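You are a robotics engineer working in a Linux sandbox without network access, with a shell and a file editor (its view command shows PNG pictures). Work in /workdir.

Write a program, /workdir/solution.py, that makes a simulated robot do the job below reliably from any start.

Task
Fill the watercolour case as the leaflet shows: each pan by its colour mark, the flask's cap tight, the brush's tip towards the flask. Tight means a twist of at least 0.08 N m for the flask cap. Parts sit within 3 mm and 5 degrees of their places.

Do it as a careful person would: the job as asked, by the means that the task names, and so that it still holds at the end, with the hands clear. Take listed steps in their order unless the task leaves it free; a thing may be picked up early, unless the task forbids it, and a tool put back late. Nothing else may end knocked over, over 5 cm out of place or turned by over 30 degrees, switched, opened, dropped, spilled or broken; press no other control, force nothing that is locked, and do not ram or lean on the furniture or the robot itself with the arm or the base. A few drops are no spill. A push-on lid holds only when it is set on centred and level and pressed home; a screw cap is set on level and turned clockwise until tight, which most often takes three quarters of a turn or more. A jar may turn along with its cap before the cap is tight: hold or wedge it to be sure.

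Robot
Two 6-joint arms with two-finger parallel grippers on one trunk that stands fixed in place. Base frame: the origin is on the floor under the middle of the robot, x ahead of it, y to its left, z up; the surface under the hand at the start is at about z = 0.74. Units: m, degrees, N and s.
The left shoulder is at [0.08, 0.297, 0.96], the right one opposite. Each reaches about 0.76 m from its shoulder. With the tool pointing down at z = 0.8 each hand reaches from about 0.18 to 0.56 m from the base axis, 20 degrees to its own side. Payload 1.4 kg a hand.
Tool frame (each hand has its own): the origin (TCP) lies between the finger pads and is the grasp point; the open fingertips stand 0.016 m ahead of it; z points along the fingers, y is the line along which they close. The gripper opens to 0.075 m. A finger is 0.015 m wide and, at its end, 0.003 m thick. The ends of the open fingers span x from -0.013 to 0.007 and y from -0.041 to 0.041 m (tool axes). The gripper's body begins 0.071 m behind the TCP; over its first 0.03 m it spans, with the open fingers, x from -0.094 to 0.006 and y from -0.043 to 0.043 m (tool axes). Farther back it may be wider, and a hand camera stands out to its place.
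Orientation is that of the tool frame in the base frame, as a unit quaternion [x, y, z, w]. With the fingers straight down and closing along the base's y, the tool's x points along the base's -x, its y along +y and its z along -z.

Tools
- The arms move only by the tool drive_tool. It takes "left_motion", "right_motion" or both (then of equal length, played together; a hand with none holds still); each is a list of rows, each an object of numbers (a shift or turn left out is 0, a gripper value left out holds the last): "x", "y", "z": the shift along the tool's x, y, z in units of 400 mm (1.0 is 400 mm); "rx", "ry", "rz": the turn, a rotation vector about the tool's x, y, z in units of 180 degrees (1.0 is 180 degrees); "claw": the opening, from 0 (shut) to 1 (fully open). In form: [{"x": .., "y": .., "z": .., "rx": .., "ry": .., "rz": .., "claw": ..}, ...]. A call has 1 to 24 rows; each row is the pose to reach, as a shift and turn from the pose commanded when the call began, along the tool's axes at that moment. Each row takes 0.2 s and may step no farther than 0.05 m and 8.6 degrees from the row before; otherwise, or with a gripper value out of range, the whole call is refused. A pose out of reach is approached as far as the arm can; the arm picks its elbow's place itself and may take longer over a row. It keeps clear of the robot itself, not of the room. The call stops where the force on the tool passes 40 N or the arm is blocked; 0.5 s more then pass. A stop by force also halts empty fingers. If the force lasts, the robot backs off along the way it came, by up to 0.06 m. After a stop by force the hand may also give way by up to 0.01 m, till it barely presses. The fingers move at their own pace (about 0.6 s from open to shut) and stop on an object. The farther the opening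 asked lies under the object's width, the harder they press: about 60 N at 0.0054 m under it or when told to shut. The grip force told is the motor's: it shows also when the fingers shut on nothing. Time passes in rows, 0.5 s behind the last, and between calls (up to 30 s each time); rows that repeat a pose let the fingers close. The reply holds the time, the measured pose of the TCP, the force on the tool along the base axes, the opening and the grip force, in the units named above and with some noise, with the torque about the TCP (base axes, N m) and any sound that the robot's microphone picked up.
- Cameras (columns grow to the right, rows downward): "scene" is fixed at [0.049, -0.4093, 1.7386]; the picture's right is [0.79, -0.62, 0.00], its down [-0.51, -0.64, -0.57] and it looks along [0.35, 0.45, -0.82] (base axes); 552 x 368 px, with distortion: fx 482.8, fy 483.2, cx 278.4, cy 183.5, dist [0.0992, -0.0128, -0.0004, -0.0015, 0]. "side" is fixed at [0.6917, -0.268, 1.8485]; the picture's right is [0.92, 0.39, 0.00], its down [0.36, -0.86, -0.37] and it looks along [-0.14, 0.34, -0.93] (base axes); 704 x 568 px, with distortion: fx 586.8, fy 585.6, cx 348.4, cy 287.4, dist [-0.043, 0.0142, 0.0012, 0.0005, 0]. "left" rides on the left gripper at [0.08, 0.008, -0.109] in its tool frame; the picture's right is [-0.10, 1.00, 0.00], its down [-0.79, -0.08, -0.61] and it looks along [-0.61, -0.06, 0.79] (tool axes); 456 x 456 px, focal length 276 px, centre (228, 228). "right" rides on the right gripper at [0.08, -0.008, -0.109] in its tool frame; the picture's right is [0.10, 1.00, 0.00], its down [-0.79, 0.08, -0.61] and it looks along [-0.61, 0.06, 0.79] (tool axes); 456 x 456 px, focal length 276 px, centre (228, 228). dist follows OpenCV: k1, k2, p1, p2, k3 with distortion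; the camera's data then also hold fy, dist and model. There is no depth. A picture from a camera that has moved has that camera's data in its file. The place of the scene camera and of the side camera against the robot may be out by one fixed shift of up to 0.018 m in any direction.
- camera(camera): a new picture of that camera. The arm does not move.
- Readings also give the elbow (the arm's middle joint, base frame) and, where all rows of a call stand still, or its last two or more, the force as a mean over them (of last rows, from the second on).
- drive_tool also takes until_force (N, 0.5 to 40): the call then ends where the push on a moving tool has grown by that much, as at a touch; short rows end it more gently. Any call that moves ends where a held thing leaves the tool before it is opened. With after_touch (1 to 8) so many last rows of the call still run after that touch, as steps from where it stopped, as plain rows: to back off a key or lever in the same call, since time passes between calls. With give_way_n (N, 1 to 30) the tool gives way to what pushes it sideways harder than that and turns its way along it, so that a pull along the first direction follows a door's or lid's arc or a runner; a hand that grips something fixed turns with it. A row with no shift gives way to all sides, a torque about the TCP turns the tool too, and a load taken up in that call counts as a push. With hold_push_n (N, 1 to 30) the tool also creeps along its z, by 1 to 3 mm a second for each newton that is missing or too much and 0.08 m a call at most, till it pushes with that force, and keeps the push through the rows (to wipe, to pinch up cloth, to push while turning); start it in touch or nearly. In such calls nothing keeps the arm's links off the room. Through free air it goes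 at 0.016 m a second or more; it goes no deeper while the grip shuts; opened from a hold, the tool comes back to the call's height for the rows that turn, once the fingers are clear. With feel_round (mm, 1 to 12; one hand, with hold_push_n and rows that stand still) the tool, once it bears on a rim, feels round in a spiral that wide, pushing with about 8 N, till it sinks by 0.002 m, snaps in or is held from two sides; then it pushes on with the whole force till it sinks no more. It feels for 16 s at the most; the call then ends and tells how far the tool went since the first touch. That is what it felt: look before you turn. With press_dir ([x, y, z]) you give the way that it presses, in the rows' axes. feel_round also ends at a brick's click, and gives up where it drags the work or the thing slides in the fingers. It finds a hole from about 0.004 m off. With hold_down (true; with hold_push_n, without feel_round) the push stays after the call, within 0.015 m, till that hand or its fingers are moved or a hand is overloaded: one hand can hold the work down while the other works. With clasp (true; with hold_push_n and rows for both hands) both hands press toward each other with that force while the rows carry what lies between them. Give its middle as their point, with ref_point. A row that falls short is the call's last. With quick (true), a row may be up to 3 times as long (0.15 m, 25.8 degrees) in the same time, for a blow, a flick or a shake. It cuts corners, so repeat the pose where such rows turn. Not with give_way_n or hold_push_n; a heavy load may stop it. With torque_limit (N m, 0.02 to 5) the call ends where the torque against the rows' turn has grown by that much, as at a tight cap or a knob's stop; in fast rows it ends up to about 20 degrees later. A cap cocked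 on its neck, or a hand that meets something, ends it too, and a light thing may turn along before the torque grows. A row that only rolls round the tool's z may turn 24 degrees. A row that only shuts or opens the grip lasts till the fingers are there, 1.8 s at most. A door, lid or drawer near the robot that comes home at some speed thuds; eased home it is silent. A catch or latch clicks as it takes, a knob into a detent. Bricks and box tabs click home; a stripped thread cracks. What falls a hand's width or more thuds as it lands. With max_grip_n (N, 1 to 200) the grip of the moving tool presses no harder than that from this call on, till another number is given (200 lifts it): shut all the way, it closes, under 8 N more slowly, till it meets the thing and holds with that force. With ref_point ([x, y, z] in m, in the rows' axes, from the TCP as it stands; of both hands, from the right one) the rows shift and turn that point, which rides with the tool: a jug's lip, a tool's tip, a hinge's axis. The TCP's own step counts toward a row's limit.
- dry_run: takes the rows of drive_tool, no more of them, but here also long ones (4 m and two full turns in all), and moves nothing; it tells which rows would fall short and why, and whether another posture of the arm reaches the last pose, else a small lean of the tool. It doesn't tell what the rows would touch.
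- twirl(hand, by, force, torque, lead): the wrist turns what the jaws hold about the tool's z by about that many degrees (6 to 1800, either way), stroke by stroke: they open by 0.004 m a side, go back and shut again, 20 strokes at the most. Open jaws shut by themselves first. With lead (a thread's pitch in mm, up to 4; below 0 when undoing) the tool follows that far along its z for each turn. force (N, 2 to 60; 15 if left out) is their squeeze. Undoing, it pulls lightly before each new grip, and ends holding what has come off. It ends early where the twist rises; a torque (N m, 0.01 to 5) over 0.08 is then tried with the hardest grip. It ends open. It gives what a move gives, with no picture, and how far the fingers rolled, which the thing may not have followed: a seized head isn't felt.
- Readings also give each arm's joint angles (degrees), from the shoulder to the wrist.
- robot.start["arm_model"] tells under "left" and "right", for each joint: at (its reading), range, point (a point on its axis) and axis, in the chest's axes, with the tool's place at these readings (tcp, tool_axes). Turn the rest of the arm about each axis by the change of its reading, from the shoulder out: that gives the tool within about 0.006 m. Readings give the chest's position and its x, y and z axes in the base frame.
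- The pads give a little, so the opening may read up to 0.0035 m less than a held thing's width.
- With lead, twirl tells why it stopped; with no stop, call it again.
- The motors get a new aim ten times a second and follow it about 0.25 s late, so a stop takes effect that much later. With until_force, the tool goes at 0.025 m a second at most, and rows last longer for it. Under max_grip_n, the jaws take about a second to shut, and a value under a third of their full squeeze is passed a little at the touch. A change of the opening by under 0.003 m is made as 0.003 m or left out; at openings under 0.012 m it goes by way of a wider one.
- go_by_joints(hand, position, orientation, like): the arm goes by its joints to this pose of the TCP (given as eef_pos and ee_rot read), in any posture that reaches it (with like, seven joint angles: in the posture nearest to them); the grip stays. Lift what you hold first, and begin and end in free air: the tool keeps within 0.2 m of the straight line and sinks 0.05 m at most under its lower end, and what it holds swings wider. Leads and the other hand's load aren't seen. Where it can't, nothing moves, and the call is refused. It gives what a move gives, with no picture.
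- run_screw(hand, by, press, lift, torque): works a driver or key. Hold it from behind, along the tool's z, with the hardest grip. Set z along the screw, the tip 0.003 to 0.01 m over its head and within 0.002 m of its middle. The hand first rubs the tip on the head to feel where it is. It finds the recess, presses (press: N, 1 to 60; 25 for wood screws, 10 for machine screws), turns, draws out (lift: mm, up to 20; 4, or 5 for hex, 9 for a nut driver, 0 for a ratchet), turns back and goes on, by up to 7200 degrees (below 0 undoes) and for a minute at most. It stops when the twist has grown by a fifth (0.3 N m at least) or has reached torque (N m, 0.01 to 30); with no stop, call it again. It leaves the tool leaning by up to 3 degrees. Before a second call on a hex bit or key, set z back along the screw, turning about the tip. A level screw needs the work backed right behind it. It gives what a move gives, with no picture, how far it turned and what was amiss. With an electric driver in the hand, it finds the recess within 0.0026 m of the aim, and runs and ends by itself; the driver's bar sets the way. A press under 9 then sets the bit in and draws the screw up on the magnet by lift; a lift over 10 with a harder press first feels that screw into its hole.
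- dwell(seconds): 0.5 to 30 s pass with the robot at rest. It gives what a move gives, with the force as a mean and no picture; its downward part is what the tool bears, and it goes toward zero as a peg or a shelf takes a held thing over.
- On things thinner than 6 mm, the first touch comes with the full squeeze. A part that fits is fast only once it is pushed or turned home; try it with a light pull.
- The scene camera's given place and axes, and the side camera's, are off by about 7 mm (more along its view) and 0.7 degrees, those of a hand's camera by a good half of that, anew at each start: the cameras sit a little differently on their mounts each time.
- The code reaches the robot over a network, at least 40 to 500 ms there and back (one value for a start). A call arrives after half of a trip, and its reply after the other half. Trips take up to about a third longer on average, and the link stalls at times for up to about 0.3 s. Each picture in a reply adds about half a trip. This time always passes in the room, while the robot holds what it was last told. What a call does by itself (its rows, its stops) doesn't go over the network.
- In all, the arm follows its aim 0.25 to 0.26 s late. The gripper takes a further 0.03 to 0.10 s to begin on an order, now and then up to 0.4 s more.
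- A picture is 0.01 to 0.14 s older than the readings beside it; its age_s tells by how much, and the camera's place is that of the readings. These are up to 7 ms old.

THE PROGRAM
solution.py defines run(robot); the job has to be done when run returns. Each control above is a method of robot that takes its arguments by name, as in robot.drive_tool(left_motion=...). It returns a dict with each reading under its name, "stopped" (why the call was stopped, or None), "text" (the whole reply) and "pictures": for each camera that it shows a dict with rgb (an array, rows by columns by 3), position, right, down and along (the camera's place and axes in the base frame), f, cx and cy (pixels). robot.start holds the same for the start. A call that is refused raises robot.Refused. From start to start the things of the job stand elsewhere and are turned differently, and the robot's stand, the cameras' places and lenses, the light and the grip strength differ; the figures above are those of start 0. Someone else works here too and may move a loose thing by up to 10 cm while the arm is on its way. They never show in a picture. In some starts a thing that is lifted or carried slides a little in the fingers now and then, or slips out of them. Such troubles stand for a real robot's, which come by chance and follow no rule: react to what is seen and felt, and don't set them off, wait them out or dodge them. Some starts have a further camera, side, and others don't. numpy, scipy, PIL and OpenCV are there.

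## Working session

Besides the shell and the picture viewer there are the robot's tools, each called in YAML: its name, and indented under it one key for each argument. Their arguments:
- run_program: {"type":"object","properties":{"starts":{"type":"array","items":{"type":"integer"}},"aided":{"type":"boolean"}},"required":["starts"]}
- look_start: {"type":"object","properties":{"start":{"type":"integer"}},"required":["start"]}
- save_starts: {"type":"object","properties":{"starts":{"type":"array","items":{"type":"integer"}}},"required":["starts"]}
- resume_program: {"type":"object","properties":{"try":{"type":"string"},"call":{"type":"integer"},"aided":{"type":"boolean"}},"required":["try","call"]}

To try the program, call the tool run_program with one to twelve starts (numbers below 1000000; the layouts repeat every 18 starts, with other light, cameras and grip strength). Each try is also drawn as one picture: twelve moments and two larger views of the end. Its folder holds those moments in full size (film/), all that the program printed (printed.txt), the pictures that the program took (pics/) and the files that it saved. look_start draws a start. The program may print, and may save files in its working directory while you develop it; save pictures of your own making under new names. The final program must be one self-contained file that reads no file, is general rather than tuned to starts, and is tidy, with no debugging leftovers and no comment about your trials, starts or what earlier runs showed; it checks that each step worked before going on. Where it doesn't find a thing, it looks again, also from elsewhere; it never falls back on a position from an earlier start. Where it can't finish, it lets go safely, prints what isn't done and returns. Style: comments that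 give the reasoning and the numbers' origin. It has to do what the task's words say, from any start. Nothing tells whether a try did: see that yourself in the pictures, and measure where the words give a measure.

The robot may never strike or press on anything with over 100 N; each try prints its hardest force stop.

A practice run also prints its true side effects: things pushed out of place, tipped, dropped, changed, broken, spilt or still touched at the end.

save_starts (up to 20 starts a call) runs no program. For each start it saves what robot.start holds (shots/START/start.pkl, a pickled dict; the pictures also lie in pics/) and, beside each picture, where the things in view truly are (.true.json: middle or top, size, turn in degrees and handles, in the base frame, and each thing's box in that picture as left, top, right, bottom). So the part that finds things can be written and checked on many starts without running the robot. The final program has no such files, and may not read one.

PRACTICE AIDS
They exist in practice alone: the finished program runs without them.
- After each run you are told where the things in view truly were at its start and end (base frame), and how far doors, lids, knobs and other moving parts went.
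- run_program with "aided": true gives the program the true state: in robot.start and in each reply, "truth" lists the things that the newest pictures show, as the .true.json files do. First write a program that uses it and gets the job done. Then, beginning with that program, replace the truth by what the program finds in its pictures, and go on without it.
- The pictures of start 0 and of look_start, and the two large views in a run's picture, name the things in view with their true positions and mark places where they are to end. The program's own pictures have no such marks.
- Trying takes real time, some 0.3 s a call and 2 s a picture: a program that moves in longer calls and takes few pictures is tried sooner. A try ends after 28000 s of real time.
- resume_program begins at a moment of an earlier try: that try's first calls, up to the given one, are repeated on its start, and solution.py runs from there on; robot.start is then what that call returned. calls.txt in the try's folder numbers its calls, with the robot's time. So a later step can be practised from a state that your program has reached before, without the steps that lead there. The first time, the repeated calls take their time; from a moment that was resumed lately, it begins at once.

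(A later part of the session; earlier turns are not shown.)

```bash
cd /workdir; cat parts/p5_find.py
```

```text
# ---------------------------------------------------------------- finding things

# The paints as the hand cameras show them, against a grey table, in the leaflet's order.
PAINTS = {'yellow': (215, 182, 42), 'orange': (200, 105, 42), 'red': (185, 55, 55), 'purple': (132, 75, 166),
          'blue': (55, 85, 172), 'green': (58, 132, 62), 'brown': (98, 62, 42), 'black': (48, 48, 51)}
TABLE_GREY = 70.0
KINDS = {'case': CASE, 'insert': INSERT, 'flask': FLASK, 'cap': CAP, 'brush': BRUSH, 'rest': REST,
         **dict.fromkeys(PAINTS, PAN)}
TUMBLED = {FLASK: {'lying flask': LYING_FLASK}, PAN: {'lying pan': LYING_PAN, 'upturned pan': UPTURNED_PAN}}
KINDS.update(**TUMBLED[FLASK], **TUMBLED[PAN])


def patch(centre, half):
    return np.array([(centre[0] + x * half[0], centre[1] + y * half[1], centre[2])
                     for x in (-1, -0.5, 0, 0.5, 1) for y in (-1, -0.5, 0, 0.5, 1)])


def paint_distances(colour):
    """How unlike each paint a colour is. Shade scales a paint by a quarter or so, glare adds white to it."""
    distances = []
    for paint in np.array(list(PAINTS.values()), float):
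        scatter = np.eye(3) * (4 + 0.04 * norm(paint)) ** 2 + np.outer(paint, paint) * 0.22 ** 2 + 25.0 ** 2
        distances.append((colour - paint) @ np.linalg.solve(scatter, colour - paint))
    return np.sqrt(distances)


def looks_right(picture, kind, fit):
    """Whether the thing inside the fitted edges has the colour of its kind; a pan's paint is noted."""
    spots = {CASE: CASE.edges.points[CASE.edges.parts == 'rim'] * (0.97, 0.96, 1),          # the floor may be covered
             INSERT: patch((0, 0, PLATE), (0.072, 0.005)), FLASK: patch((0, 0, SHOULDER), (0.014, 0.014)),
             BRUSH: patch((-0.02, 0, 0), (0.04, 0.003)), LYING_PAN: patch((-0.004, 0, kind.height), (0.002, 0.012)),
             }.get(kind, patch((0, 0, kind.height), 0.6 * kind.half))
    colour = picture.colour(apply(fit.T, spots))
    if colour is None:
        return False
    red, green, blue = fit.colour = colour
    if kind is PAN:
        fit.unlike = dict(zip(PAINTS, paint_distances(colour)))
        return min(fit.unlike.values()) < 4
    if kind in (FLASK, LYING_FLASK):
        return blue > 1.15 * red and max(red, 0.75 * blue) < green < 1.2 * blue
    white = colour.min() > max(0.68 * colour.max(), 70)
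    return {CASE: red > 1.45 * blue, BRUSH: red > 1.45 * green and green < 1.3 * blue}.get(kind, white)


def is_named(name, fit):
    """Whether a pan's paint is about as like that one as any other."""
    return name not in PAINTS or fit.unlike[name] < min(fit.unlike.values()) + 1.2


def facing(T):
    """The brush's frame rolled so that its z points to the camera: it looks the same from all sides."""
    eye = inv(T)[:3, 3]
    return T @ turn('x', np.arctan2(-eye[1], eye[2]))


def fit_thing(picture, kind, T, slack=(8 * MM, 0.2), unsure=None, reaches=(4, 2.5, 1.5, 1.5)):
    """Fit a thing near T (camera frame). slack is the doubt about its place and turn in its own plane,
    unsure that about its height and tilt, which by default is the camera's own."""
    height, tilt = unsure or ((1.5 * MM, 0.5 * DEG) if picture.calibration.known else (15 * MM, 3 * DEG))
    sigma = np.array([slack[0], slack[0], height, tilt, tilt, slack[1]])
    if kind is BRUSH:
        T = facing(T)
    fit = fit_edges(picture, kind.edges, T, sigma, reaches)
    fit.world = picture.T @ fit.T
    if kind is BRUSH:
        axis = fit.world[:3, 0]
        fit.world = flat(*fit.world[:3, 3], np.arctan2(axis[1], axis[0])) @ turn('y', -np.arcsin(axis[2]))
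        fit.T = inv(picture.T) @ fit.world
    return fit


def agrees(fit, part, least=4):
    good, count = fit.parts.get(part, (0, 0))
    return good >= max(least, 0.6 * count)


def fit_either_way(picture, kind, T, **options):
    """Where an outline fits both ways round, the telling part shows which is right."""
    fit = fit_thing(picture, kind, T, **options)
    if kind.telling and kind.period == np.pi:
        twin = fit_thing(picture, kind, fit.T @ turn('z', np.pi))
        fit = max(fit, twin, key=lambda f: np.dot(f.parts.get(kind.telling, (0, 0)), (2, -1)))
    least = 12 if kind is BRUSH else 4          # each end of the ferrule has 8 points, and one alone can deceive
    return fit if not kind.telling or agrees(fit, kind.telling, least) else Fit(T)


def spot(picture, kind, guess, span, turns=np.pi, keep=2):
    """All convincing fits of that kind within span and turns of the guess (base frame), the best first."""
    big, mount, fits = kind in (CASE, INSERT), picture.calibration.mount, []
    fitter = fit_either_way if turns > np.pi / 2 else fit_thing
    reaches = (10, 6, 4, 2.5, 1.5, 1.5)[0 if big else 3 if kind is PAN else 1:]       # a pan's edges lie close together
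    # Till an arm's errors are known, its tool may be tilted by more than a fit bridges.
    tilts = (0, -4 * DEG, 4 * DEG) if kind is CASE and not picture.calibration.known else (0,)
    for tilt in itertools.product(tilts, repeat=2):
        camera = picture.T @ inv(mount) @ from_vec((0, 0, 0, *tilt, 0)) @ mount
        starts = search_edges(picture, kind, inv(camera) @ guess, span, kind.yaws(turns), keep)
        fits += [fitter(picture, kind, T, reaches=reaches) for T in starts]
        if not starts or any(fit.share > 0.9 for fit in fits):
            break
    fits = [fit for fit in fits if fit.share > 0.7 and fit.whole > (0.25 if big or kind is BRUSH else 0.6)]
    return sorted((fit for fit in fits if looks_right(picture, kind, fit)), key=lambda fit: -fit.count * fit.share)


def spot_askew(picture, kind, guess, span, turns):
    """The same for a thing that may be tilted, or some millimetres higher or lower than the guess."""
    long, top = kind in (INSERT, BRUSH), shift(z=min(kind.tops))
    angles, reaches = ((5, 11), (8, 5, 2.5, 1.5, 1.5)) if long else ((12, 28), (4, 2.5, 1.5, 1.5))
    tips = [np.eye(4)] + [turn(axis, s * angle * DEG) for axis in 'xy' for s in (1, -1) for angle in angles]
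    options = dict(slack=(6 * MM, 0.1), unsure=(6 * MM, 6 * DEG), reaches=reaches)
    fitter = fit_either_way if turns > np.pi / 2 else fit_thing
    fits = [fitter(picture, kind, inv(picture.T) @ guess, **options)]
    for T in search_edges(picture, kind, inv(picture.T) @ level(guess), span, kind.yaws(turns), 2 + int(span / 0.015)):
        fits += [fitter(picture, kind, T @ top @ tip @ inv(top), **options) for tip in tips]
    fits = [fit for fit in fits if fit.share > 0.6 and fit.whole > (0.25 if long else 0.5)]
    return sorted((fit for fit in fits if looks_right(picture, kind, fit)), key=lambda fit: -fit.count * fit.share)


def viewpoints(hand, target, heights, row=125):
    """Poses within easy reach from which the target shows at that row, above the fingertips. They keep
    short of x = 0.62 m, as the leaflet stands behind the things. Each comes with a cost."""
    found = []
    for height, swing, lean, side_lean in itertools.product(
            heights, np.arange(-70, 71, 17.5) * DEG, np.arange(0, 38, 7.5) * DEG, (-14 * DEG, 0, 14 * DEG)):
        T = tool_pose((0, 0, height), hand.azimuth(target) + swing, lean, side_lean)
        camera = T @ hand.calibration.mount
        ray = camera[:3, :3] @ (0, (row - 228) / 276, 1)
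        distance = (target[2] - camera[2, 3]) / ray[2]
        T[:2, 3] = target[:2] - (camera[:3, 3] + distance * ray)[:2]
        if hand.margin(T) > 10 * DEG and 0.15 < T[0, 3] < 0.62 and hand.outward * T[1, 3] > -0.17:
            found.append((distance + 0.15 * (lean + abs(side_lean)) + 0.05 * abs(swing), T))
    return sorted(found, key=lambda entry: entry[0])


class Scene:
    """Both hands, and where each thing was last seen."""

    HIGH = 1.0         # from this height a pan is 15 pixels wide, and eight views cover an arm's reach
    SCAN = [(50, 0.25, 0), (5, 0.25, 0), (-40, 0.25, 0), (-45, 0.38, 10), (-5, 0.38, 10), (35, 0.38, 10),
            (15, 0.5, 24), (-25, 0.5, 24)]        # azimuth outward, distance from the arm's base, lean

    def __init__(self, robot):
        self.hands = left, right = Hand(robot, 'left'), Hand(robot, 'right')
        left.other, right.other = right, left
        self.at, self.case_moves = {}, 0
        self.placed = set()          # the things that sit in their places, and so go where the case goes
        self.fallen = set()          # the things that may lie tilted, or on something else
        self.places = {'insert': INSERT_PLACE, **{name: INSERT_PLACE @ shift(*xy) for name, xy in zip(PAINTS, POCKETS)},
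                       'flask': shift(*SOCKET, FLOOR), 'cap': shift(*SOCKET, FLOOR + SHOULDER), 'brush': BRUSH_PLACE}

    def set_case(self, T):
        self.at['case'] = level(T)
        self.at.update({name: self.at['case'] @ self.places[name] for name in self.placed})

    def bodies(self, *but):
        """Corners of what may hide the case or the insert."""
        found = []
        for name, T in self.at.items():
            kind = KINDS[name]
            if name not in (*but, 'case', 'rest'):
                found += [apply(T, box_corners(*solid)) for solid in kind.solids]
                found += [apply(T, box_corners((0, 0, PLATE / 2), (*kind.half, PLATE / 2)))] * (kind is INSERT)
        return found

    def post(self, hand, azimuth, distance, lean=0):
        heading = hand.outward * azimuth * DEG
        p = ARM_BASE[hand.side][:2] + distance * np.array([np.cos(heading), np.sin(heading)])
        return tool_pose((*p, self.HIGH), heading, lean * DEG)

    def use(self, hand):
        """Get the other hand out of the way."""
        for other in self.hands:
            rest = self.post(other, *self.SCAN[0])
            if other is not hand and norm(other.pose[:3, 3] - rest[:3, 3]) > 0.04:
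                other.travel(rest, TABLE + 0.14)

    def nearer(self, name):
        return min(self.hands, key=lambda hand: norm(self.at[name][:2, 3] - ARM_BASE[hand.side][:2]))

    def scan(self, swing=0):
        """Pictures of the whole table. Most of what they show is its dark grey top, which sets each
        camera's brightness and colour balance."""
        pictures = []
        for hand in self.hands[::-1]:
            self.use(hand)
            for azimuth, distance, lean in self.SCAN:
                hand.travel(self.post(hand, azimuth + swing, distance, lean), TABLE + 0.14, Hand.FULL_GAP)
                pictures.append(hand.look())
            own = [picture.raw[:180:4, ::4] for picture in pictures[-len(self.SCAN):]]
            hand.calibration.gain = TABLE_GREY / np.median(own, (0, 1, 2))
        return pictures

    @staticmethod
    def sightings(pictures, kind, z=TABLE):
        """Fits of that kind anywhere on the table in these pictures, the best first."""
        fits = []
        for picture in pictures:
            ray = picture.T[:3, :3] @ picture.rays((228, 130))
            middle = picture.T[:3, 3] + ray * (z - picture.T[2, 3]) / ray[2]
            for fit in spot(picture, kind, flat(*middle, 0), 0.3, keep=10 if kind is PAN else 3):
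                fit.quality = fit.share * fit.whole - norm(fit.T[:3, 3])
                if 0.12 < fit.world[0, 3] < 0.83 and abs(fit.world[1, 3]) < 0.72:      # beyond is only the leaflet
                    fits.append(fit)
        return sorted(fits, key=lambda f: -f.quality)

    def note(self, pictures, names):
        """Take the places of these things from a scan; those that it doesn't show are forgotten."""
        for name in names:
            self.at.pop(name, None)
        for name in ('case', 'insert', 'flask', 'cap', 'brush'):
            if name in names:
                fits = self.sightings(pictures, KINDS[name], TABLE + BRUSH_ON_REST * (name == 'brush'))
                for fit in [fit for fit in fits if not self.taken(name, fit)][:1]:
                    self.at[name] = level(fit.world)
        if 'brush' in self.at:
            self.at.setdefault('rest', self.at['brush'])
        wanted = [name for name in PAINTS if name in names]
        if wanted:
            groups = []          # the sightings of one pan each
            for fit in self.sightings(pictures, PAN):
                same = [group for group in groups if norm(group[0].world[:2, 3] - fit.world[:2, 3]) < 0.022]
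                if same:
                    same[0].append(fit)
                elif not self.taken(wanted[0], fit):
                    groups.append([fit])
            # Glare makes a paint look like another in one view or two, but no two pans have the same.
            cost = np.array([[np.mean(np.sort([fit.unlike[name] for fit in group])[:2]) for name in wanted]
                             for group in groups]).reshape(-1, len(wanted))
            quality = np.array([group[0].quality for group in groups])[:, None]
            for k, n in zip(*linear_sum_assignment(np.minimum(cost, 5) - 3 * quality)):
                if cost[k, n] < 3.5:
                    self.at[wanted[n]] = level(groups[k][0].world)

    def taken(self, name, fit):
        """Whether another small thing is known to be where this fit is."""
        return any(norm(T[:2, 3] - fit.world[:2, 3]) < 0.015 for other, T in self.at.items()
                   if other != name and KINDS[other] in (PAN, FLASK, CAP))

    def see_case(self, picture, span=0.04):
        """Find the case in the picture, also where it has been pushed aside."""
        fits = spot(picture.without(self.bodies()), CASE, self.at['case'], span, 8 * DEG, 4)
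        if not fits:
            fits = spot(picture, CASE, self.at['case'], 0.15)
            self.case_moves += bool(fits)
        if fits:
            self.set_case(flat(*fits[0].world[:2, 3], TABLE, yaw_of(fits[0].world)))
        return fits[0] if fits else None

    def view_case(self, hand):
        """A look at the whole case, where it was or else anywhere."""
        self.use(hand)
        for _, T in viewpoints(hand, self.at['case'][:3, 3], TABLE + np.array([0.17, 0.24]))[:40:13]:
            hand.travel(T, gap=Hand.FULL_GAP)
            if self.see_case(hand.look()):
                return True
        for fit in self.sightings(self.scan(), CASE)[:1]:
            self.set_case(flat(*fit.world[:2, 3], TABLE, yaw_of(fit.world)))
            self.case_moves += 1
            return True
        return False

    def learn_from_case(self, hand, picture):
        fit = self.see_case(picture)
        if not fit or fit.share < 0.8:
            return False
        hand.calibration.views.append((picture.q, fit, self.case_moves))
        hand.calibration.solve()
        self.set_case(flat(*(picture.T @ fit.T)[:2, 3], TABLE, yaw_of(picture.T @ fit.T)))
        return True

    def calibrate(self):
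        """Each hand looks at the case in postures as unlike as may be. The nearer one goes first and
        tells the other where the case is, so that both work in the same frame."""
        first = self.nearer('case')
        for hand in sorted(self.hands, key=lambda hand: hand is not first):
            self.use(hand)
            if hand is not first and first.calibration.known:
                hand.calibration.anchors[self.case_moves] = self.at['case']
            views = viewpoints(hand, self.at['case'][:3, 3], TABLE + np.array([0.11, 0.17, 0.24]))
            if not views:
                continue
            choices = [T for cost, T in views if cost < views[0][0] + 0.2]
            q = joints_for(hand.side, np.array(choices)) * (1, 1, 0.7, 0.7, 1, 0.3)
            wanted, chosen, missed = 4 if hand.calibration.known else 7, [0], []
            while len(chosen) < 2 * wanted:
                chosen.append(norm(q[:, None] - q[chosen]).min(1).argmax())
            for k in chosen[:1] + sorted(chosen[1:wanted], key=lambda k: q[k, 5]) + chosen[wanted:]:
                hand.travel(choices[k], gap=Hand.FULL_GAP)
                picture = hand.look()
                if self.learn_from_case(hand, picture):
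                    wanted -= 1 + sum(self.learn_from_case(hand, earlier) for earlier in missed)
                    missed = []
                else:
                    missed.append(picture)
                if wanted <= 0:
                    break
            if hand.calibration.known:
                self.see_fingers(hand)

    def see_fingers(self, hand, gap=0.035):
        """The dark fingers show best in front of the case's bright floor; they tell where the camera sits."""
        outline = box_corners((0, 0, RIM), (*CASE_INNER, 0))

        def spill(T):
            """How far the fingers reach beyond the floor, as the camera sees it."""
            tool = inv(self.at['case']) @ T
            eye, points = apply(tool, hand.calibration.mount[:3, 3]), apply(tool, finger_edges(gap).points)
            behind = eye + (points - eye) * (RIM - eye[2]) / (points - eye)[:, 2:]
            return (abs(behind[:, :2]) - CASE_INNER).max()

        views = viewpoints(hand, self.at['case'][:3, 3], TABLE + np.array([0.1, 0.13, 0.17]), row=235)
        for _, T in sorted(views, key=lambda view: view[0] + 10 * max(spill(view[1]), -0.02))[:12:4]:
            hand.travel(T, gap=gap)
            picture = hand.look()
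            picture.clear[:] = 0
            floor = picture.project(apply(inv(picture.T) @ self.at['case'], outline))
            cv2.fillConvexPoly(picture.clear, cv2.convexHull(np.rint(floor).astype(np.int32)), 1)
            fit = fit_edges(picture, finger_edges(hand.gap), inv(hand.calibration.mount),
                            np.repeat((5 * MM, 0.4 * DEG), 3), (10, 6, 3, 1.5, 1.5))
            if fit.share > 0.8 and fit.count > 70:
                fit.information += np.diag(np.repeat((0, (0.2 * DEG) ** -2), 3))
                hand.calibration.fingers = fit
                hand.calibration.solve()
                if agrees(fit, 'tip'):
                    return

    def survey(self):
        """Find everything, and learn the arms' errors on the way."""
        names = ['case', *self.places]
        for swing in (0, 20, -20):
            pictures = self.scan(swing)
            if 'case' not in self.at:
                self.note(pictures, ['case'])
            if 'case' in self.at:
                if not any(hand.calibration.known for hand in self.hands):
                    self.calibrate()
                self.note(pictures, [name for name in names if name not in self.at])
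            if all(name in self.at for name in names):
                break

    def see_base(self, picture, place):
        """Bring the case's pose up to date from a close picture, by whichever of case and insert tells
        better where that place in it is. They have 0.5 mm of play between them. A wall that is hardly in
        view can be taken for another edge, so only fits count that agree with the best supported one."""
        found = []
        for name in ('case', 'insert') if 'insert' in self.placed else ('case',):
            kind, view, guess = KINDS[name], picture.without(self.bodies(name)), inv(picture.T) @ self.at[name]
            for T in [guess] + search_edges(view, kind, guess, 0.02, kind.yaws(4 * DEG), 1):
                fit = fit_thing(view, kind, T, reaches=(8, 5, 2.5, 1.5, 1.5))
                if fit.share > 0.7 and fit.count >= 25:
                    offset = inv(INSERT_PLACE) if name == 'insert' else np.eye(4)
                    J = adjoint(inv(offset @ place))[:2]
                    on_insert = abs(place[:2, 3] - INSERT_PLACE[:2, 3]).max() < 0.06
                    scatter = fit.covariance((1.0, 1.0, 1.5 * MM, 0.5 * DEG, 0.5 * DEG, 1.0))
                    doubt = np.sqrt(np.trace(J @ scatter @ J.T)) + 0.5 * MM * ((name == 'insert') != on_insert)
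                    if doubt < 3 * MM * fit.share ** 2:
                        found.append((doubt / fit.share ** 2, fit.count * fit.share ** 2, level(fit.world @ offset)))
        if found:
            surest = max(found, key=lambda entry: entry[1])[2]
            found = [entry for entry in found if norm(((entry[2] - surest) @ place)[:2, 3]) < 3 * MM]
            self.set_case(min(found, key=lambda entry: entry[0])[2])
        return bool(found)

    def see(self, picture, name, span, turns):
        """Update the place of a loose thing from this picture."""
        kind = KINDS[name]
        for fit in spot(picture, kind, level(self.at[name]), span, turns, 2 + int(span / 0.02)):
            if is_named(name, fit) and (span < 0.03 or not self.taken(name, fit)):
                self.at[name] = level(fit.world)
                if kind is BRUSH and fit.world[2, 3] > TABLE + BRUSH_ON_REST - 5 * MM:
                    self.at['rest'] = self.at[name]
                return True
        return False

    def has_room(self, name, T):
        """Whether a thing can be at T: not sunk into the table or the case's floor, nor where another is."""
        in_case = (abs(apply(inv(self.at['case']), T[:3, 3])[:2]) < CASE_INNER).all()
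        others = [at for other, at in self.at.items() if other != name and KINDS[other] in (PAN, FLASK, CAP)]
        return (T[2, 3] > TABLE + FLOOR * in_case - 3.5 * MM
                and all(norm((at - T)[:3, 3] * (1, 1, 1.4)) > 0.014 for at in others))

    def see_askew(self, picture, name, span, turns):
        """The same for a fallen thing. Far from where it was, it may lie on the table or on the case's things,
        and it may have tumbled; it then goes by the name of that form till it has been stood up."""
        near, found = self.at[name], []
        rest = TABLE + BRUSH_HALF[1] * (name == 'brush')
        forms, guesses = [name], [near]
        if span > 0.03:
            forms += TUMBLED.get(KINDS[name], ())
            guesses = [flat(*near[:2, 3], rest + rise, yaw_of(near)) for rise in (0, FLOOR, RIM + 4 * MM)]
        for form, guess in itertools.product(forms, guesses):
            for fit in spot_askew(picture, KINDS[form], guess, span, turns):
                if is_named(form, fit) and self.has_room(name, fit.world) and (form == name or fit.share > 0.8):
                    found.append((fit.count * fit.share ** 3, form, fit.world))
        if not found:
            return False
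        _, form, T = max(found, key=lambda entry: entry[0])
        del self.at[name]
        self.at[form] = T
        self.fallen.add(form)
        if tilt_of(T) < 6 * DEG and T[2, 3] < rest + 5 * MM:          # flat on the table after all
            self.at[form] = flat(*T[:2, 3], rest, yaw_of(T))
            self.fallen.discard(form)
        return True

    def search(self, name):
        """Look for a thing that has left its place: round that place, then on the whole table and in the case."""
        for around in (name, 'case'):
            if around in self.at:
                self.at[name] = self.at[around]
                hand = self.nearer(name)
                self.use(hand)
                target = np.array([*self.at[name][:2, 3], TABLE])
                for _, T in viewpoints(hand, target, TABLE + np.array([0.13, 0.19]))[:45:15]:
                    hand.travel(T, gap=Hand.FULL_GAP)
                    picture = hand.look()
                    if around == 'case' or name in self.fallen:
                        self.see_base(picture, inv(self.at['case']) @ self.at[name])
                    elif self.see(picture, name, 0.16, np.pi):
                        return True
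                    if self.see_askew(picture, name, 0.12, np.pi):
                        return name in self.at
            if around == name:
                self.note(self.scan(20), [name])
                if name in self.at:
                    self.fallen.discard(name)
                    return True
        del self.at[name]
        return False
```

```bash
cd /workdir; cat parts/p7_job.py
```

```text
# ---------------------------------------------------------------- handling

class Handler(Planner):
    """Taking, carrying and setting down loose things, and dragging the big ones."""

    HOVER = 0.045          # from this far above a grasp the thing shows whole, ahead of the fingertips

    def settle(self, hand, T, tolerance=1.5 * MM, tries=3):
        """Friction leaves the tool a little off; what is missing is added to the command. The steps are
        small, so that a tool that is caught on something doesn't wind up a push."""
        for _ in range(tries):
            miss = T[:3, 3] - hand.pose[:3, 3]
            if norm(miss) < tolerance or norm(miss) > 0.012:
                break
            hand.drive([shift(*unit(miss) * min(0.8 * norm(miss), 3.5 * MM)) @ hand.command] * 2)
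        return norm(T[:3, 3] - hand.pose[:3, 3])

    def close_on(self, hold):
        """From above the thing, go down and shut the fingers. True if they hold its width."""
        hand, T = hold.hand, self.at[hold.name] @ hold.taken
        above = hand.lifted(T @ shift(y=-0.022 * T[2, 1]), 0.022)          # midway between the fingers, even if rolled
        if norm(hand.pose[:3, 3] - T[:3, 3]) < 0.1 and hand.move(above, T, speed=0.05):
            hold.sure = self.settle(hand, T) < 8 * MM          # else the arm may slip on as the fingers shut
            hand.fingers(0)
            if self.holds(hold):
                # The pads square the thing up and centre it; in their own plane it stays as it stood.
                off = to_vec(inv(T) @ hand.pose) * (1, 0, 1, 0, 1, 0)
                hold.grasp, hand.hold = hold.grasp @ from_vec(off), hold
                return True
        hand.misses.append(T)
        self.let_go(hold)
        return False

    @staticmethod
    def holds(hold):
        """The pads give, so that the opening reads up to 3.5 mm under the width."""
        return -4 * MM < hold.hand.gap - hold.width < 2.5 * MM

    def opening(self, hold, T):
        """As wide as the neighbours of the thing allow with the tool at T."""
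        wide = [gap for gap in hold.width + np.array([22, 16, 11]) * MM if self.clearance(T, gap, hold.name) > 3 * MM]
        return hold.opening if hold.kind is CASE else (*wide, hold.opening)[0]

    def let_go(self, hold):
        hold.hand.fingers(self.opening(hold, hold.hand.pose))
        hold.hand.hold = None
        hold.hand.rise(self.HOVER, 0.05)

    def pick(self, name, choose):
        """Take the thing in the way that choose() gives, after a last look at it; None if there is no way."""
        for _ in range(6):
            hold = choose() if name in self.at else None
            if hold is None:
                return None
            hand, before = hold.hand, self.at[name]
            self.use(hand)
            hand.travel(hand.lifted(before @ hold.taken, self.HOVER), gap=self.opening(hold, before @ hold.taken))
            picture = hand.look()
            if name in self.fallen:
                seen = self.see_askew(picture, name, 0.015, 15 * DEG)
            else:
                seen = self.see(picture, name, 0.02, 12 * DEG) or self.see(picture, name, 0.13, np.pi)
            if not seen:
                self.search(name)
                continue
            change = to_vec(inv(before) @ self.at[name])
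            if norm(change[:3]) > 0.02 or norm(change[3:]) > 12 * DEG or not self.close_on(hold):
                continue
            self.see_held(hold, hand.look(), fresh=True)
            self.fallen.add(name)
            hand.rise(0.025, 0.05)
            if self.holds(hold):
                return hold
            self.put_back(hold)
        return None

    def see_held(self, hold, picture, fresh=False):
        """Measure how the thing sits in the fingers. One picture hardly tells its distance, so it counts as
        being at the height at which it was taken, till it has plainly slid or swung."""
        across, mount = abs(hold.grasp[:3, 1]), hold.hand.calibration.mount
        seen = inv(hold.grasp @ mount)
        roll = inv(seen) @ facing(seen) if hold.kind is BRUSH else np.eye(4)

        def fit(doubt, swing=0, ahead=0, down=0):
            """doubt is how far it may be off along the pads and in height (mm), and in swing (degrees)."""
            sigma = np.r_[np.interp(across[:2], (0, 1), (doubt[0], 0.3)) * MM, doubt[1] * MM,
                          np.interp(across, (0, 1), (0.4, doubt[2])) * DEG]
            moved = hold.grasp @ shift(ahead * MM) @ turn('y', swing * DEG) @ inv(hold.grasp) @ shift(z=-down * MM)
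            T = seen @ moved @ roll
            return fit_edges(picture, hold.kind.edges, T, sigma, (5, 3, 1.5, 1.5), T if swing else seen @ roll)

        if fresh:
            best = max((fit((2, 0.7, 1), ahead=ahead) for ahead in (0, 3, -3)), key=lambda f: f.count)
        else:
            fixed = np.repeat((0.05 * MM, 0.05 * DEG), 3)
            best = still = fit_edges(picture, hold.kind.edges, seen @ roll, fixed, (1.5,))
            for guess in itertools.product((0, 10, -10, 22, -22), (0, 4, -4), (0, 4, 8, 12, -6)):
                if best.share > 0.82:
                    break
                other = fit((1, 4, 2), *guess)
                if other.share > 0.65 and other.count > max(1.3 * still.count, 1.1 * best.count):
                    best = other
        if best.share < 0.45 or best.count < 12:
            return False
        hold.grasp = inv(mount @ best.T @ inv(roll))
        self.at[hold.name] = hold.pose
        return True

    def carry(self, hold, goal):
        """To the goal, just high enough to clear what lies under the way: should it slip, it won't fall far."""
        hand, T = hold.hand, goal @ hold.grasp
        way = np.array([level(step @ inv(hold.grasp)) for step in [hand.pose] + hand.route(T, 0)])
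        tops = [at[2, 3] + max(centre[2] + half[2] for centre, half in KINDS[name].solids)
                for name, at in self.at.items()
                if name != hold.name and room(way, hold.kind.half, apply(at, KINDS[name].footprint)).min() < 0.03]
        hand.travel(T, max(tops + [TABLE + PAN_TOP]) + 0.016 + T[2, 3] - goal[2, 3])
        self.at[hold.name] = hold.pose
        return self.holds(hold)

    def set_down(self, hold, spot):
        """Carry the thing to that spot on the table and press it down a little, so that it surely stands."""
        hand = hold.hand
        if self.carry(hold, shift(z=0.02) @ spot):
            self.see_held(hold, hand.look())
            T = spot @ hold.grasp
            hand.move(hand.lifted(T, 0.01), shift(z=-2 * MM) @ T, speed=0.04)
        if not self.holds(hold):
            return self.put_back(hold)
        self.at[hold.name] = flat(*hold.pose[:2, 3], spot[2, 3], yaw_of(hold.pose))
        self.fallen.discard(hold.name)
        self.let_go(hold)

    def put_back(self, hold):
        """Empty the hand: what it still holds goes to the nearest free spot, what it has lost is looked for."""
        self.at[hold.name] = hold.pose
        if self.holds(hold):
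            spots, costs = self.free_spots(hold.name, [])
            spots = spots[:, None] @ np.array([np.eye(4), turn('z', np.pi)])
            costs = costs[:, None] + strain(hold.hand, spots @ hold.grasp)
            self.set_down(hold, spots[np.unravel_index(costs.argmin(), costs.shape)])
        else:
            hold.hand.hold = None
            hold.hand.rise(self.HOVER, 0.05)
            self.search(hold.name)

    def set_aside(self, name, keep_off=(), for_grasp=False):
        """Move the thing to a free spot, one from which it goes well into the case if for_grasp."""
        def choose():
            spots, costs = self.free_spots(name, keep_off)
            costs = costs + np.minimum(self.ease(name, spots), np.inf if for_grasp else 4) * (1.0 if for_grasp else 0.3)
            best = np.argsort(costs)[:150]
            return self.plan(name, spots[best], False, costs[best]) if len(best) else None

        if KINDS[name] is INSERT and (hold := choose()):
            self.make_room(name, hold.goal[None])
        hold = self.pick(name, choose)
        if hold:
            self.set_down(hold, hold.goal)
        return bool(hold)

    def stand_up(self, form):
        """Take a tumbled thing with the fingers leaning one way and put it down, leaning the other way, on the
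        edge of its foot: so far past its balance that it drops upright. Where the arm can't lean that far,
        the thing is only brought nearer. True if it was moved."""
        kind = KINDS[form]
        edge, balance = shift(-kind.half[0]), np.arctan2(kind.half[0], kind.height / 2)
        angles = np.array([0, *np.minimum(balance + np.array([15, 22, 30, 40]) * DEG, np.pi / 2)])
        tips = np.array([edge @ turn('y', -angle) @ inv(edge) for angle in angles])

        def choose():
            spots, costs = self.free_spots(form, [], 0.03)
            best = np.argsort(costs)[:80]
            return self.plan(form, (spots[best, None] @ tips).reshape(-1, 4, 4), False,
                             costs[best, None] + (12, 3, 1.5, 0.5, 0)) if len(best) else None

        hold = self.pick(form, choose)
        if hold:
            T = hold.goal @ hold.grasp
            hold.hand.travel(hold.hand.lifted(T, 0.02), TABLE + 0.1)
            if self.holds(hold):
                hold.hand.move(shift(z=-1 * MM) @ T, speed=0.03)
            self.at[form] = hold.pose
            self.let_go(hold)
        return bool(hold)

    def search(self, name):
        """A thing that is found tumbled is stood up, and looked for again."""
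        for _ in range(5):
            if super().search(name):
                return True
            form = next((form for form in TUMBLED.get(KINDS[name], ()) if form in self.at), None)
            if form is None or not self.stand_up(form) and form in self.at:
                return False
            if form in self.at:
                self.at[name] = self.at.pop(form)
                self.fallen.add(name)
        return False

    def make_room(self, name, poses):
        """Set aside the small things that this one would meet in those poses."""
        swept = [apply(T, KINDS[name].footprint) for T in (*poses[:-1:4], poses[-1])]
        for other in self.blockers(name, poses, 0.02):
            if KINDS[other] in self.SMALL:
                self.set_aside(other, swept)

    def bring_case(self):
        """Drag the empty or part-filled case to where both arms reach into it. True if it was moved."""
        moved = False
        for _ in range(8):
            way, blockers = self.case_route()
            if way is None:
                break
            if blockers:
                self.make_room('case', way)
                if self.blockers('case', way, 0.012):
                    continue
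            hold, way = self.case_handle(way)
            if hold is None:
                break
            hand = hold.hand
            if not self.view_case(hand) or norm(to_vec(inv(way[0]) @ self.at['case']) * (1, 1, 0, 0, 0, 0.15)) > 0.025:
                continue
            hand.travel(hand.lifted(self.at['case'] @ hold.taken, self.HOVER), gap=hold.opening)
            self.see_base(hand.look(), shift(*hold.taken[:3, 3]))
            if self.close_on(hold):
                grip = inv(self.at['case']) @ hand.pose
                path = [flat(*T[:2, 3], self.at['case'][2, 3], yaw_of(T)) @ grip for T in way[1:]]
                if hand.follow(path):          # the soft arm trails under the load; that is made up for, then eased
                    hand.drive([shift(*path[-1][:2, 3] - hand.pose[:2, 3]) @ hand.command] * 2)
                    hand.follow([hand.pose])
                self.set_case(hand.pose @ inv(grip))
                self.case_moves, moved = self.case_moves + 1, True
                self.let_go(hold)
            self.view_case(hand)
        return moved

    def pull_insert(self):
        """Hook the shut fingers into a pocket and draw the insert along the table, towards the arm."""
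        hand = self.nearer('insert')
        for _ in range(3):
            now = self.at['insert']
            inward = np.arctan2(*(ARM_BASE[hand.side][:2] - now[:2, 3])[::-1])
            length = max(0.06, norm(ARM_BASE[hand.side][:2] - now[:2, 3]) - 0.5)
            ways = [(abs(angle) / 40, slide(now, shift(*turn('z', inward + angle * DEG)[:3, 0] * length
                                                       / np.cos(angle * DEG)) @ now)) for angle in range(-40, 41, 10)]
            way = min(ways, key=lambda way: way[0] + self.toll(self.blockers('insert', way[1], 0.02)))[1]
            self.make_room('insert', way)
            pull = way[-1, :3, 3] - now[:3, 3]
            options = []
            for pocket, swing, lean in itertools.product(POCKETS, range(-90, 91, 30), range(0, 46, 5)):
                tips = apply(now, (*pocket, 2.5 * MM))
                T = flat(*tips, hand.azimuth(tips)) @ turn('y', -lean * DEG) @ tool_pose((0, 0, 0), swing * DEG)
                T = shift(z=TIP_HALF * np.sin(lean * DEG)) @ T @ shift(z=-FINGERTIP)
                arm = tips - now[:3, 3]          # pulled ahead of its middle, the insert trails without turning
                cost = strain(hand, T) + strain(hand, shift(*pull) @ T) + (lean / 30) ** 2
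                options.append((cost + 4 * (1 - unit(arm) @ unit(pull)), T))
            T = next((T for cost, T in sorted(options, key=lambda option: option[0])
                      if np.isfinite(cost) and self.clearance(T, 0.0, None) > 1.5 * MM), None)
            if T is None:
                return False
            self.use(hand)
            hand.travel(hand.lifted(T, self.HOVER), gap=0)
            if not self.see(hand.look(), 'insert', 0.025, 12 * DEG):
                if not self.search('insert'):
                    return False
                continue
            T = self.at['insert'] @ inv(now) @ T
            hand.move(hand.lifted(T, 0.02), T, speed=0.05)
            self.settle(hand, T)
            hand.move(shift(*pull) @ T, speed=0.05)
            hand.rise(self.HOVER, 0.05)
            self.at['insert'] = shift(*pull) @ self.at['insert']
            return self.search('insert')
        return False
```

```bash
cd /workdir; cat parts/p8_steps.py
```

```text
# ---------------------------------------------------------------- the job

class Job(Handler):
    # How far above its place each kind first meets the case: pins, pocket, socket, neck and cradles.
    ENTRY = {INSERT: 11.6 * MM, PAN: PLATE, FLASK: SOCKET_TOP - FLOOR, CAP: FLASK_TOP - SHOULDER, BRUSH: 6 * MM}

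    capped = False          # once set on, the cap holds to the flask and can only be turned
    tight = False

    def look_past(self, hold, place):
        """Find the case where the held thing hides too much of it, or where it has been pushed aside."""
        hand, start = hold.hand, hold.hand.pose
        for aside in (0, 0.07, -0.07):
            T = hand.lifted(start @ shift(y=aside), 0.06)
            if hand.margin(T) > 2 * DEG:
                hand.travel(T, T[2, 3])
                self.at[hold.name], picture = hold.pose, hand.look()
                if self.see_base(picture, place) or self.see_case(picture) and self.see_base(picture, place):
                    return True
        return False

    def aim(self, hold, place, height):
        """Bring the held thing that far above its place, by pictures that show both. The shut fingers may
        hide nearly all of the brush."""
        hand, seen_past = hold.hand, False
        for _ in range(4):
            picture = hand.look()
            if not (self.holds(hold) and (self.see_held(hold, picture) or hold.kind is BRUSH)):
                return False
            if not (self.see_base(picture, place) or seen_past or (seen_past := self.look_past(hold, place))):
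                return False
            T = shift(z=height) @ self.at['case'] @ place @ hold.grasp
            off = norm(to_vec(inv(T) @ hand.pose) * np.repeat((1, 0.1), 3))
            if off < 7 * MM:
                return True
            if hand.margin(T) < 0.5 * DEG:
                return False
            if off > 0.02:
                self.carry(hold, T @ inv(hold.grasp))
            else:
                hand.move(T, speed=0.05)
                self.settle(hand, T, 4 * MM)
        return False

    def is_down(self, hold, goal, attempt):
        """A thing that has missed stays 6 mm up or more. The readings are good to about 3 mm, so where they
        leave a doubt twice, the thing is let go of and a picture decides."""
        limit = 4 * MM if hold.kind is PAN and not attempt else 5.3 * MM
        return self.holds(hold) and hold.pose[2, 3] - goal[2, 3] < limit

    def lower(self, hold, goal, attempt):
        """Straight down. Where the insert comes to rest on the pins, it is rubbed over them in a widening
        spiral; friction in the joints swallows about half of its radius."""
        hand, T, entry = hold.hand, goal @ hold.grasp, self.ENTRY[hold.kind]
        hand.move(shift(z=entry + 3 * MM) @ T, speed=0.04)
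        self.settle(hand, shift(z=entry + 3 * MM) @ T, 1 * MM)
        if hold.kind is INSERT:
            hand.move(shift(z=entry - 6 * MM) @ T, speed=0.02)
            for ring in range(4):
                if hold.pose[2, 3] - goal[2, 3] < entry - 4.5 * MM or not self.holds(hold):
                    break
                spiral = zip(np.linspace(1 + ring, 2 + ring, 12) * 1.2 * MM, np.arange(12) * 30 * DEG + attempt * 2)
                hand.follow([shift(r * np.cos(angle), r * np.sin(angle), entry - 7 * MM) @ T for r, angle in spiral])
        hand.move(shift(z=-3 * MM) @ T, speed=0.03)
        if hold.kind is BRUSH:          # the cradles don't guide it lengthwise, so the arm's drift is made good
            along = goal[:3, 0]
            self.settle(hand, shift(*along * (along @ (T - hand.pose)[:3, 3])) @ hand.pose, 0.5 * MM, 5)
        return self.is_down(hold, goal, attempt)

    def tip_in(self, hold, goal, attempt):
        """A square foot has 0.5 mm of play, less than the arm can aim. So it is tilted till one corner is
        3 mm lower than the next, that corner is dipped in well clear of the walls and slid against them.
        The arm yields about 1.5 mm to a newton, so the command goes well beyond the walls, and deeper after a miss."""
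        hand, kind, ways, dip = hold.hand, hold.kind, [], (5.5 if attempt else 4) * MM
        rim = shift(z=self.ENTRY[kind]) @ goal
        for sx, sy in itertools.product((1, -1), repeat=2):
            corner = shift(*kind.half * (sx, sy))
            tilt = np.array([0, 0, 0, *(1.5 * MM / kind.half[::-1] * (-sy, sx)), 0])

            def held(out, depth, share):
                return rim @ corner @ shift(out * sx, out * sy, -depth) @ from_vec(share * tilt) @ inv(corner)

            way = [held(-3.5 * MM, -6 * MM, 1), held(-3.5 * MM, dip, 1), held(5 * MM, dip + 0.5 * MM, 1),
                   held(4 * MM, dip + 0.5 * MM, 0), held(0, self.ENTRY[kind] + 2.5 * MM, 0)]
            tools = np.array(way) @ hold.grasp
            gap = min(self.clearance(T @ hold.grasp, hold.width, hold.name)
                      for T in (held(-3.5 * MM, 2.5 * MM, 1), held(0, 3 * MM, 1)))
            if kind is PAN:
                gap = min(gap, self.distances(apply(way[0], kind.footprint), hold.name).min())
            if hand.margin(tools).min() > -1 * DEG:
                ways.append((strain(hand, tools).max() + max(0, 4 * MM - gap) / MM, tools))
        if not ways:
            return False
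        ways.sort(key=lambda way: way[0])
        ways = [tools for cost, tools in ways if cost <= ways[0][0] + 3]
        first, *rest = ways[attempt % len(ways)]
        hand.move(shift(z=8 * MM) @ first, first, speed=0.04)
        self.settle(hand, first)
        hand.move(*rest, speed=0.02)
        return self.is_down(hold, goal, attempt)

    def tip_on(self, hold, goal, attempt):
        """The cap has as little play. Tilted towards a finger, its low side hooks over the neck and is drawn
        against it; the flask is loose enough in its socket to centre itself. A first touch well off centre
        gives the neck's height as the arm reads it, and a cap that is on lies 4 mm lower. The hook catches
        within about 2 mm, so after a miss it is drawn farther or less far, and aimed ahead or behind."""
        hand, neck = hold.hand, shift(z=self.ENTRY[CAP]) @ goal
        across, ahead = unit(hold.grasp[:3, 1] * (1, 1, 0)), 0
        forth = np.cross(across, UP)
        tries = [(1.5, 0.5), (1.5, 2), (1.5, -1), (3.5, 0.5)], [(-0.5, 0.5), (1.5, 3.5), (1.5, -2.5), (3.5, 2)]

        def held(side, out, up, tilt=0):
            """The tool with the cap out to that side of the neck and up from it (mm), and tilted (degrees)."""
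            change = np.r_[(side * out * across + ahead * forth + up * UP) * MM, -side * tilt * DEG * forth]
            return neck @ from_vec(change) @ hold.grasp

        sides = sorted((1, -1), key=lambda side: strain(hand, held(side, 4, 5, 18)))
        sides = [side for side in sides if hand.margin(held(side, 4, 5, 18)) > 1 * DEG]
        if not sides:
            return False
        hand.move(held(sides[0], 7, 5), held(sides[0], 7, -4.5), speed=0.03)
        neck = shift(z=hold.pose[2, 3] - neck[2, 3]) @ neck
        for side, (draw, ahead) in zip(itertools.cycle(sides), tries[attempt % 2]):
            hand.move(shift(z=5 * MM) @ hand.pose, held(side, 4.5, 5, 18), held(side, 4.5, 0.7, 18), speed=0.04)
            self.settle(hand, held(side, 4.5, 0.7, 18), 1 * MM)
            hand.move(held(side, -draw, 0.7, 18), held(side, -draw, -2, 10), held(side, -draw, -4), held(side, 0, -7),
                      speed=0.02)
            self.capped = self.holds(hold) and hold.pose[2, 3] < neck[2, 3] - 2 * MM
            if self.capped or not self.holds(hold):
                break
        return self.capped

    def twist(self, hand, stroke):
        """Turn the gripped cap through these poses; True if it held fast, None if the grip missed it. The twist
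        is read less what the empty wrist's friction shows, and is taken to 0.2 N m, well over the 0.08 asked for."""
        idle = hand.twist
        hand.drive([hand.command], 0, max_grip_n=35)          # the pads slip at about 0.4 N m and spare the thread
        if not -4 * MM < hand.gap - 2 * CAP_RADIUS < 2.5 * MM:
            return None
        free = hand.follow(shift(z=-1.5 * MM) @ stroke, torque_limit=0.15)
        if free and hand.twist - idle < 0.13:
            return False
        for _ in range(8):
            hand.drive([hand.command @ turn('z', 2.5 * DEG)] * 2)
            if hand.twist - idle > 0.2:
                break
        fast = hand.twist - idle > 0.15          # short of 0.2 N m only where the case turns along
        hand.drive([hand.read] * 2)
        return fast

    def tighten(self):
        """Screw the cap down in quarter turns; the square socket holds the flask. Fingertips that bear on the
        flask's shoulder would feel like a tight cap, so it has to hold fast once more in a higher grip."""
        place = self.places['cap'] @ shift(z=6.5 * MM)
        tips = (self.at['case'] @ place)[:3, 3]
        strokes = [(hand, np.array([grasp_pose(tips, hand.azimuth(tips) + (first - angle) * DEG, 0)
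                                    for angle in range(-5, span + 1, 5)]))
                   for hand in self.hands for span in (90, 45) for first in range(-60, 111, 10)]
        hand, stroke = min(strokes, key=lambda option: strain(*option, 6 * DEG).max() + 60 / len(option[1])
                           + 20 * norm(option[0].pose[:3, 3] - tips))
        wide, in_a_row, higher = 2 * CAP_RADIUS + 16 * MM, 0, 0.0
        if norm(hand.pose[:3, 3] - stroke[0, :3, 3]) > 0.02:
            self.use(hand)
            hand.travel(hand.lifted(stroke[0], self.HOVER), gap=wide)
            self.see_base(hand.look(), place)
            stroke = shift(*(self.at['case'] @ place)[:3, 3] - tips) @ stroke
        for _ in range(2 + 1080 // (5 * len(stroke) - 10)):          # three turns at the most
            poses = shift(z=higher) @ stroke
            hand.fingers(wide)
            hand.move(*self.round_to(hand, poses[0]), poses[1], speed=0.16)
            self.settle(hand, poses[1])
            fast = self.twist(hand, poses[2:])
            if fast is None:          # the grip has missed the cap
                higher = max(higher - 1.5 * MM, -3 * MM)
            else:
                in_a_row, higher = (in_a_row + 1, 2 * MM) if fast else (0, higher)
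            if in_a_row == 2:
                break
        hand.drive([hand.command], wide, max_grip_n=200)
        hand.hold, self.tight = None, in_a_row == 2
        hand.rise(self.HOVER, 0.05)
        if self.check(hand, 'cap'):
            return self.tight
        where = self.at.pop('cap')
        self.capped = not self.sits(hand.look(), 'flask')          # a bare neck: the cap has come off
        self.at['cap'], self.tight = where, self.tight and self.capped
        return False

    @staticmethod
    def round_to(hand, T):
        """Upright poses that lead to T with the wrist rolling the way that its range allows."""
        start = hand.pose
        roll = hand.calibration.readings(T)[5] - hand.q[5]
        angle = roll + wrap(yaw_of(T @ FINGERS_DOWN) - yaw_of(start @ FINGERS_DOWN) - roll)
        return [pose((turn('z', (share - 1) * angle) @ T)[:3, :3], start[:3, 3] + share * (T[:3, 3] - start[:3, 3]))
                for share in (1 / 3, 2 / 3, 1)]

    def sits(self, picture, name):
        """Whether the picture shows the thing in its place. One that rests on a rim is so tilted or raised
        that a third of its edges miss."""
        kind, place = KINDS[name], self.places[name]
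        if not self.see_base(picture, place):
            return False
        T = inv(picture.T) @ self.at['case'] @ place
        T = facing(T) if kind is BRUSH else T
        top = self.at['case'][2, 3] + place[2, 3] + kind.height
        view = picture.without([body for body in self.bodies(name) if body[:, 2].max() > top + 2 * MM])
        edges = kind.edges.above(self.ENTRY[kind] + 2 * MM) if kind in (PAN, FLASK) else kind.edges
        sigma = np.array([(2 if kind is BRUSH else 0.7) * MM, 0.7 * MM, 0.5 * MM, 0.5 * DEG, 0.5 * DEG, 1 * DEG])
        fit = fit_edges(view, edges, T, sigma, (4, 2, 1.5, 1.5))
        if kind is BRUSH and not (agrees(fit, 'ferrule') or agrees(fit, 'end')):      # nothing else fixes it lengthwise
            return False
        near = norm((inv(T) @ fit.T)[:3, 3]) < {CAP: 1.7, BRUSH: 2.0}.get(kind, 2.3) * MM      # the task allows 3 mm
        enough = fit.share > (0.72 if kind is CAP else 0.82) and fit.whole > 0.4          # the cap's edges are faint
        return near and enough and looks_right(view, kind, fit) and is_named(name, fit)

    def check(self, hand, name, near=True):
        """Look whether the thing sits in its place: from where the hand is, if that is near, and from elsewhere."""
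        self.placed.discard(name)
        self.at[name] = self.at['case'] @ self.places[name]
        target = self.at[name][:3, 3]
        views = [T for _, T in viewpoints(hand, target, target[2] + np.array([0.08, 0.11]), row=150)]
        for T in ([None] * near + views[:25:12])[:3]:
            if T is not None:
                hand.travel(T, gap=Hand.FULL_GAP)
            picture = hand.look()
            if self.sits(picture, name):
                self.placed.add(name)
                self.fallen.discard(name)
                self.set_case(self.at['case'])
                if name == 'insert' and not self.placed & PAINTS.keys():
                    self.read_marks(picture)
                return True
        self.fallen.add(name)
        return False

    def read_marks(self, picture):
        """Give each pan the pocket beside its colour mark. Where marks are hidden, the leaflet's order decides."""
        unlike = -0.5 * np.eye(len(PAINTS))
        for row, (x, y) in zip(unlike, POCKETS):
            mark = patch((x, np.sign(y) * MARK_Y, PLATE), 0.4 * np.array(MARK_HALF))
            colour = picture.colour(apply(inv(picture.T) @ self.at['insert'], mark))
            if colour is not None:
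                row += paint_distances(colour)
        for name, pocket in zip(PAINTS, linear_sum_assignment(unlike.T)[1]):
            self.places[name] = INSERT_PLACE @ shift(*POCKETS[pocket])

    def put_in(self, hold):
        """Seat the held thing and let go of it."""
        hand, name, place = hold.hand, hold.name, inv(self.at['case']) @ hold.goal
        height = self.ENTRY[hold.kind] + 18 * MM
        seat = {PAN: self.tip_in, FLASK: self.tip_in, CAP: self.tip_on}.get(hold.kind, self.lower)
        self.carry(hold, shift(z=height) @ hold.goal)
        for attempt in range(4):
            if not (self.holds(hold) and self.aim(hold, place, height)):
                break
            goal = self.at['case'] @ place
            if seat(hold, goal, attempt):
                if name == 'cap':
                    return self.tighten()
                self.let_go(hold)
                return self.check(hand, name)
            if self.holds(hold):
                hand.move(shift(z=height) @ goal @ hold.grasp, speed=0.05)
        self.put_back(hold)
        return False

    def way_in(self, name):
        return self.plan(name, self.at['case'] @ self.variants(name), True)

    def install(self, name):
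        """A grasp at full stretch may come out too unsure; it then serves to bring the thing nearer."""
        hold = self.pick(name, lambda: self.way_in(name))
        if hold and hold.sure:
            return self.put_in(hold)
        if hold:
            self.put_back(hold)
        return False

    def achieve(self, name):
        """Get one thing into its place, whatever lies between."""
        for attempt in range(6):
            if name == 'cap' and self.capped:
                if self.tighten() or attempt > 1:
                    return self.tight
            elif name not in self.at and not self.search(name):
                return False
            elif self.way_in(name) is None:          # no one grasp serves for taking it and for putting it in
                if not (self.set_aside(name, for_grasp=True) or name == 'insert' and self.pull_insert()
                        or self.bring_case()):
                    return False
                continue
            elif self.install(name):
                return True
            moves = self.case_moves
            if self.view_case(self.nearer('case')) and self.case_moves > moves:
                self.bring_case()
        return False

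    def inspect(self):
        """A look at the whole; what is in doubt there is looked at closely. The pans hide much of the insert
        and the cap hides the flask, but they can't be in their places unless these are."""
        hand = self.nearer('case')
        self.use(hand)
        for _, T in viewpoints(hand, self.at['case'][:3, 3], TABLE + np.array([0.15, 0.19]))[:1]:
            hand.travel(T, gap=Hand.FULL_GAP)
        picture = hand.look()
        self.see_case(picture)
        covered = {'insert': self.placed & PAINTS.keys(), 'flask': self.capped}
        shown = [name for name in self.places if name in self.placed and not covered.get(name)]
        for name in [name for name in shown if not self.sits(picture, name)]:
            hand = self.nearer(name)
            self.use(hand)
            self.check(hand, name, False)

    def missing(self):
        return [name for name in self.places if name not in self.placed or name == 'cap' and not self.tight]

    def work(self):
        self.survey()
        if 'case' not in self.at:
            return
        if self.bring_case():
            self.calibrate()
        for _ in range(3):
            for name in self.missing():
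                base = 'insert' if name in PAINTS else 'flask' if name == 'cap' else None
                if base in (None, *self.placed):
                    self.safely(self.achieve, name)
            self.safely(self.inspect)
            if not self.missing():
                return

    def safely(self, step, *arguments):
        """A step that breaks off, by a refused call or otherwise, must not leave anything in a hand."""
        try:
            step(*arguments)
        except Exception as error:
            print('A step broke off:', repr(error))
            for hand in self.hands:
                hold, hand.hold = hand.hold, None
                if hold and (hold.name == 'case' or hold.name == 'cap' and self.capped):
                    self.safely(self.let_go, hold)
                elif hold:
                    self.safely(self.put_back, hold)


def run(robot):
    job = Job(robot)
    job.safely(job.work)
    job.safely(job.use, None)
    print('Not done: ' + ', '.join(job.missing()) if job.missing() else 'The case is filled.')
```

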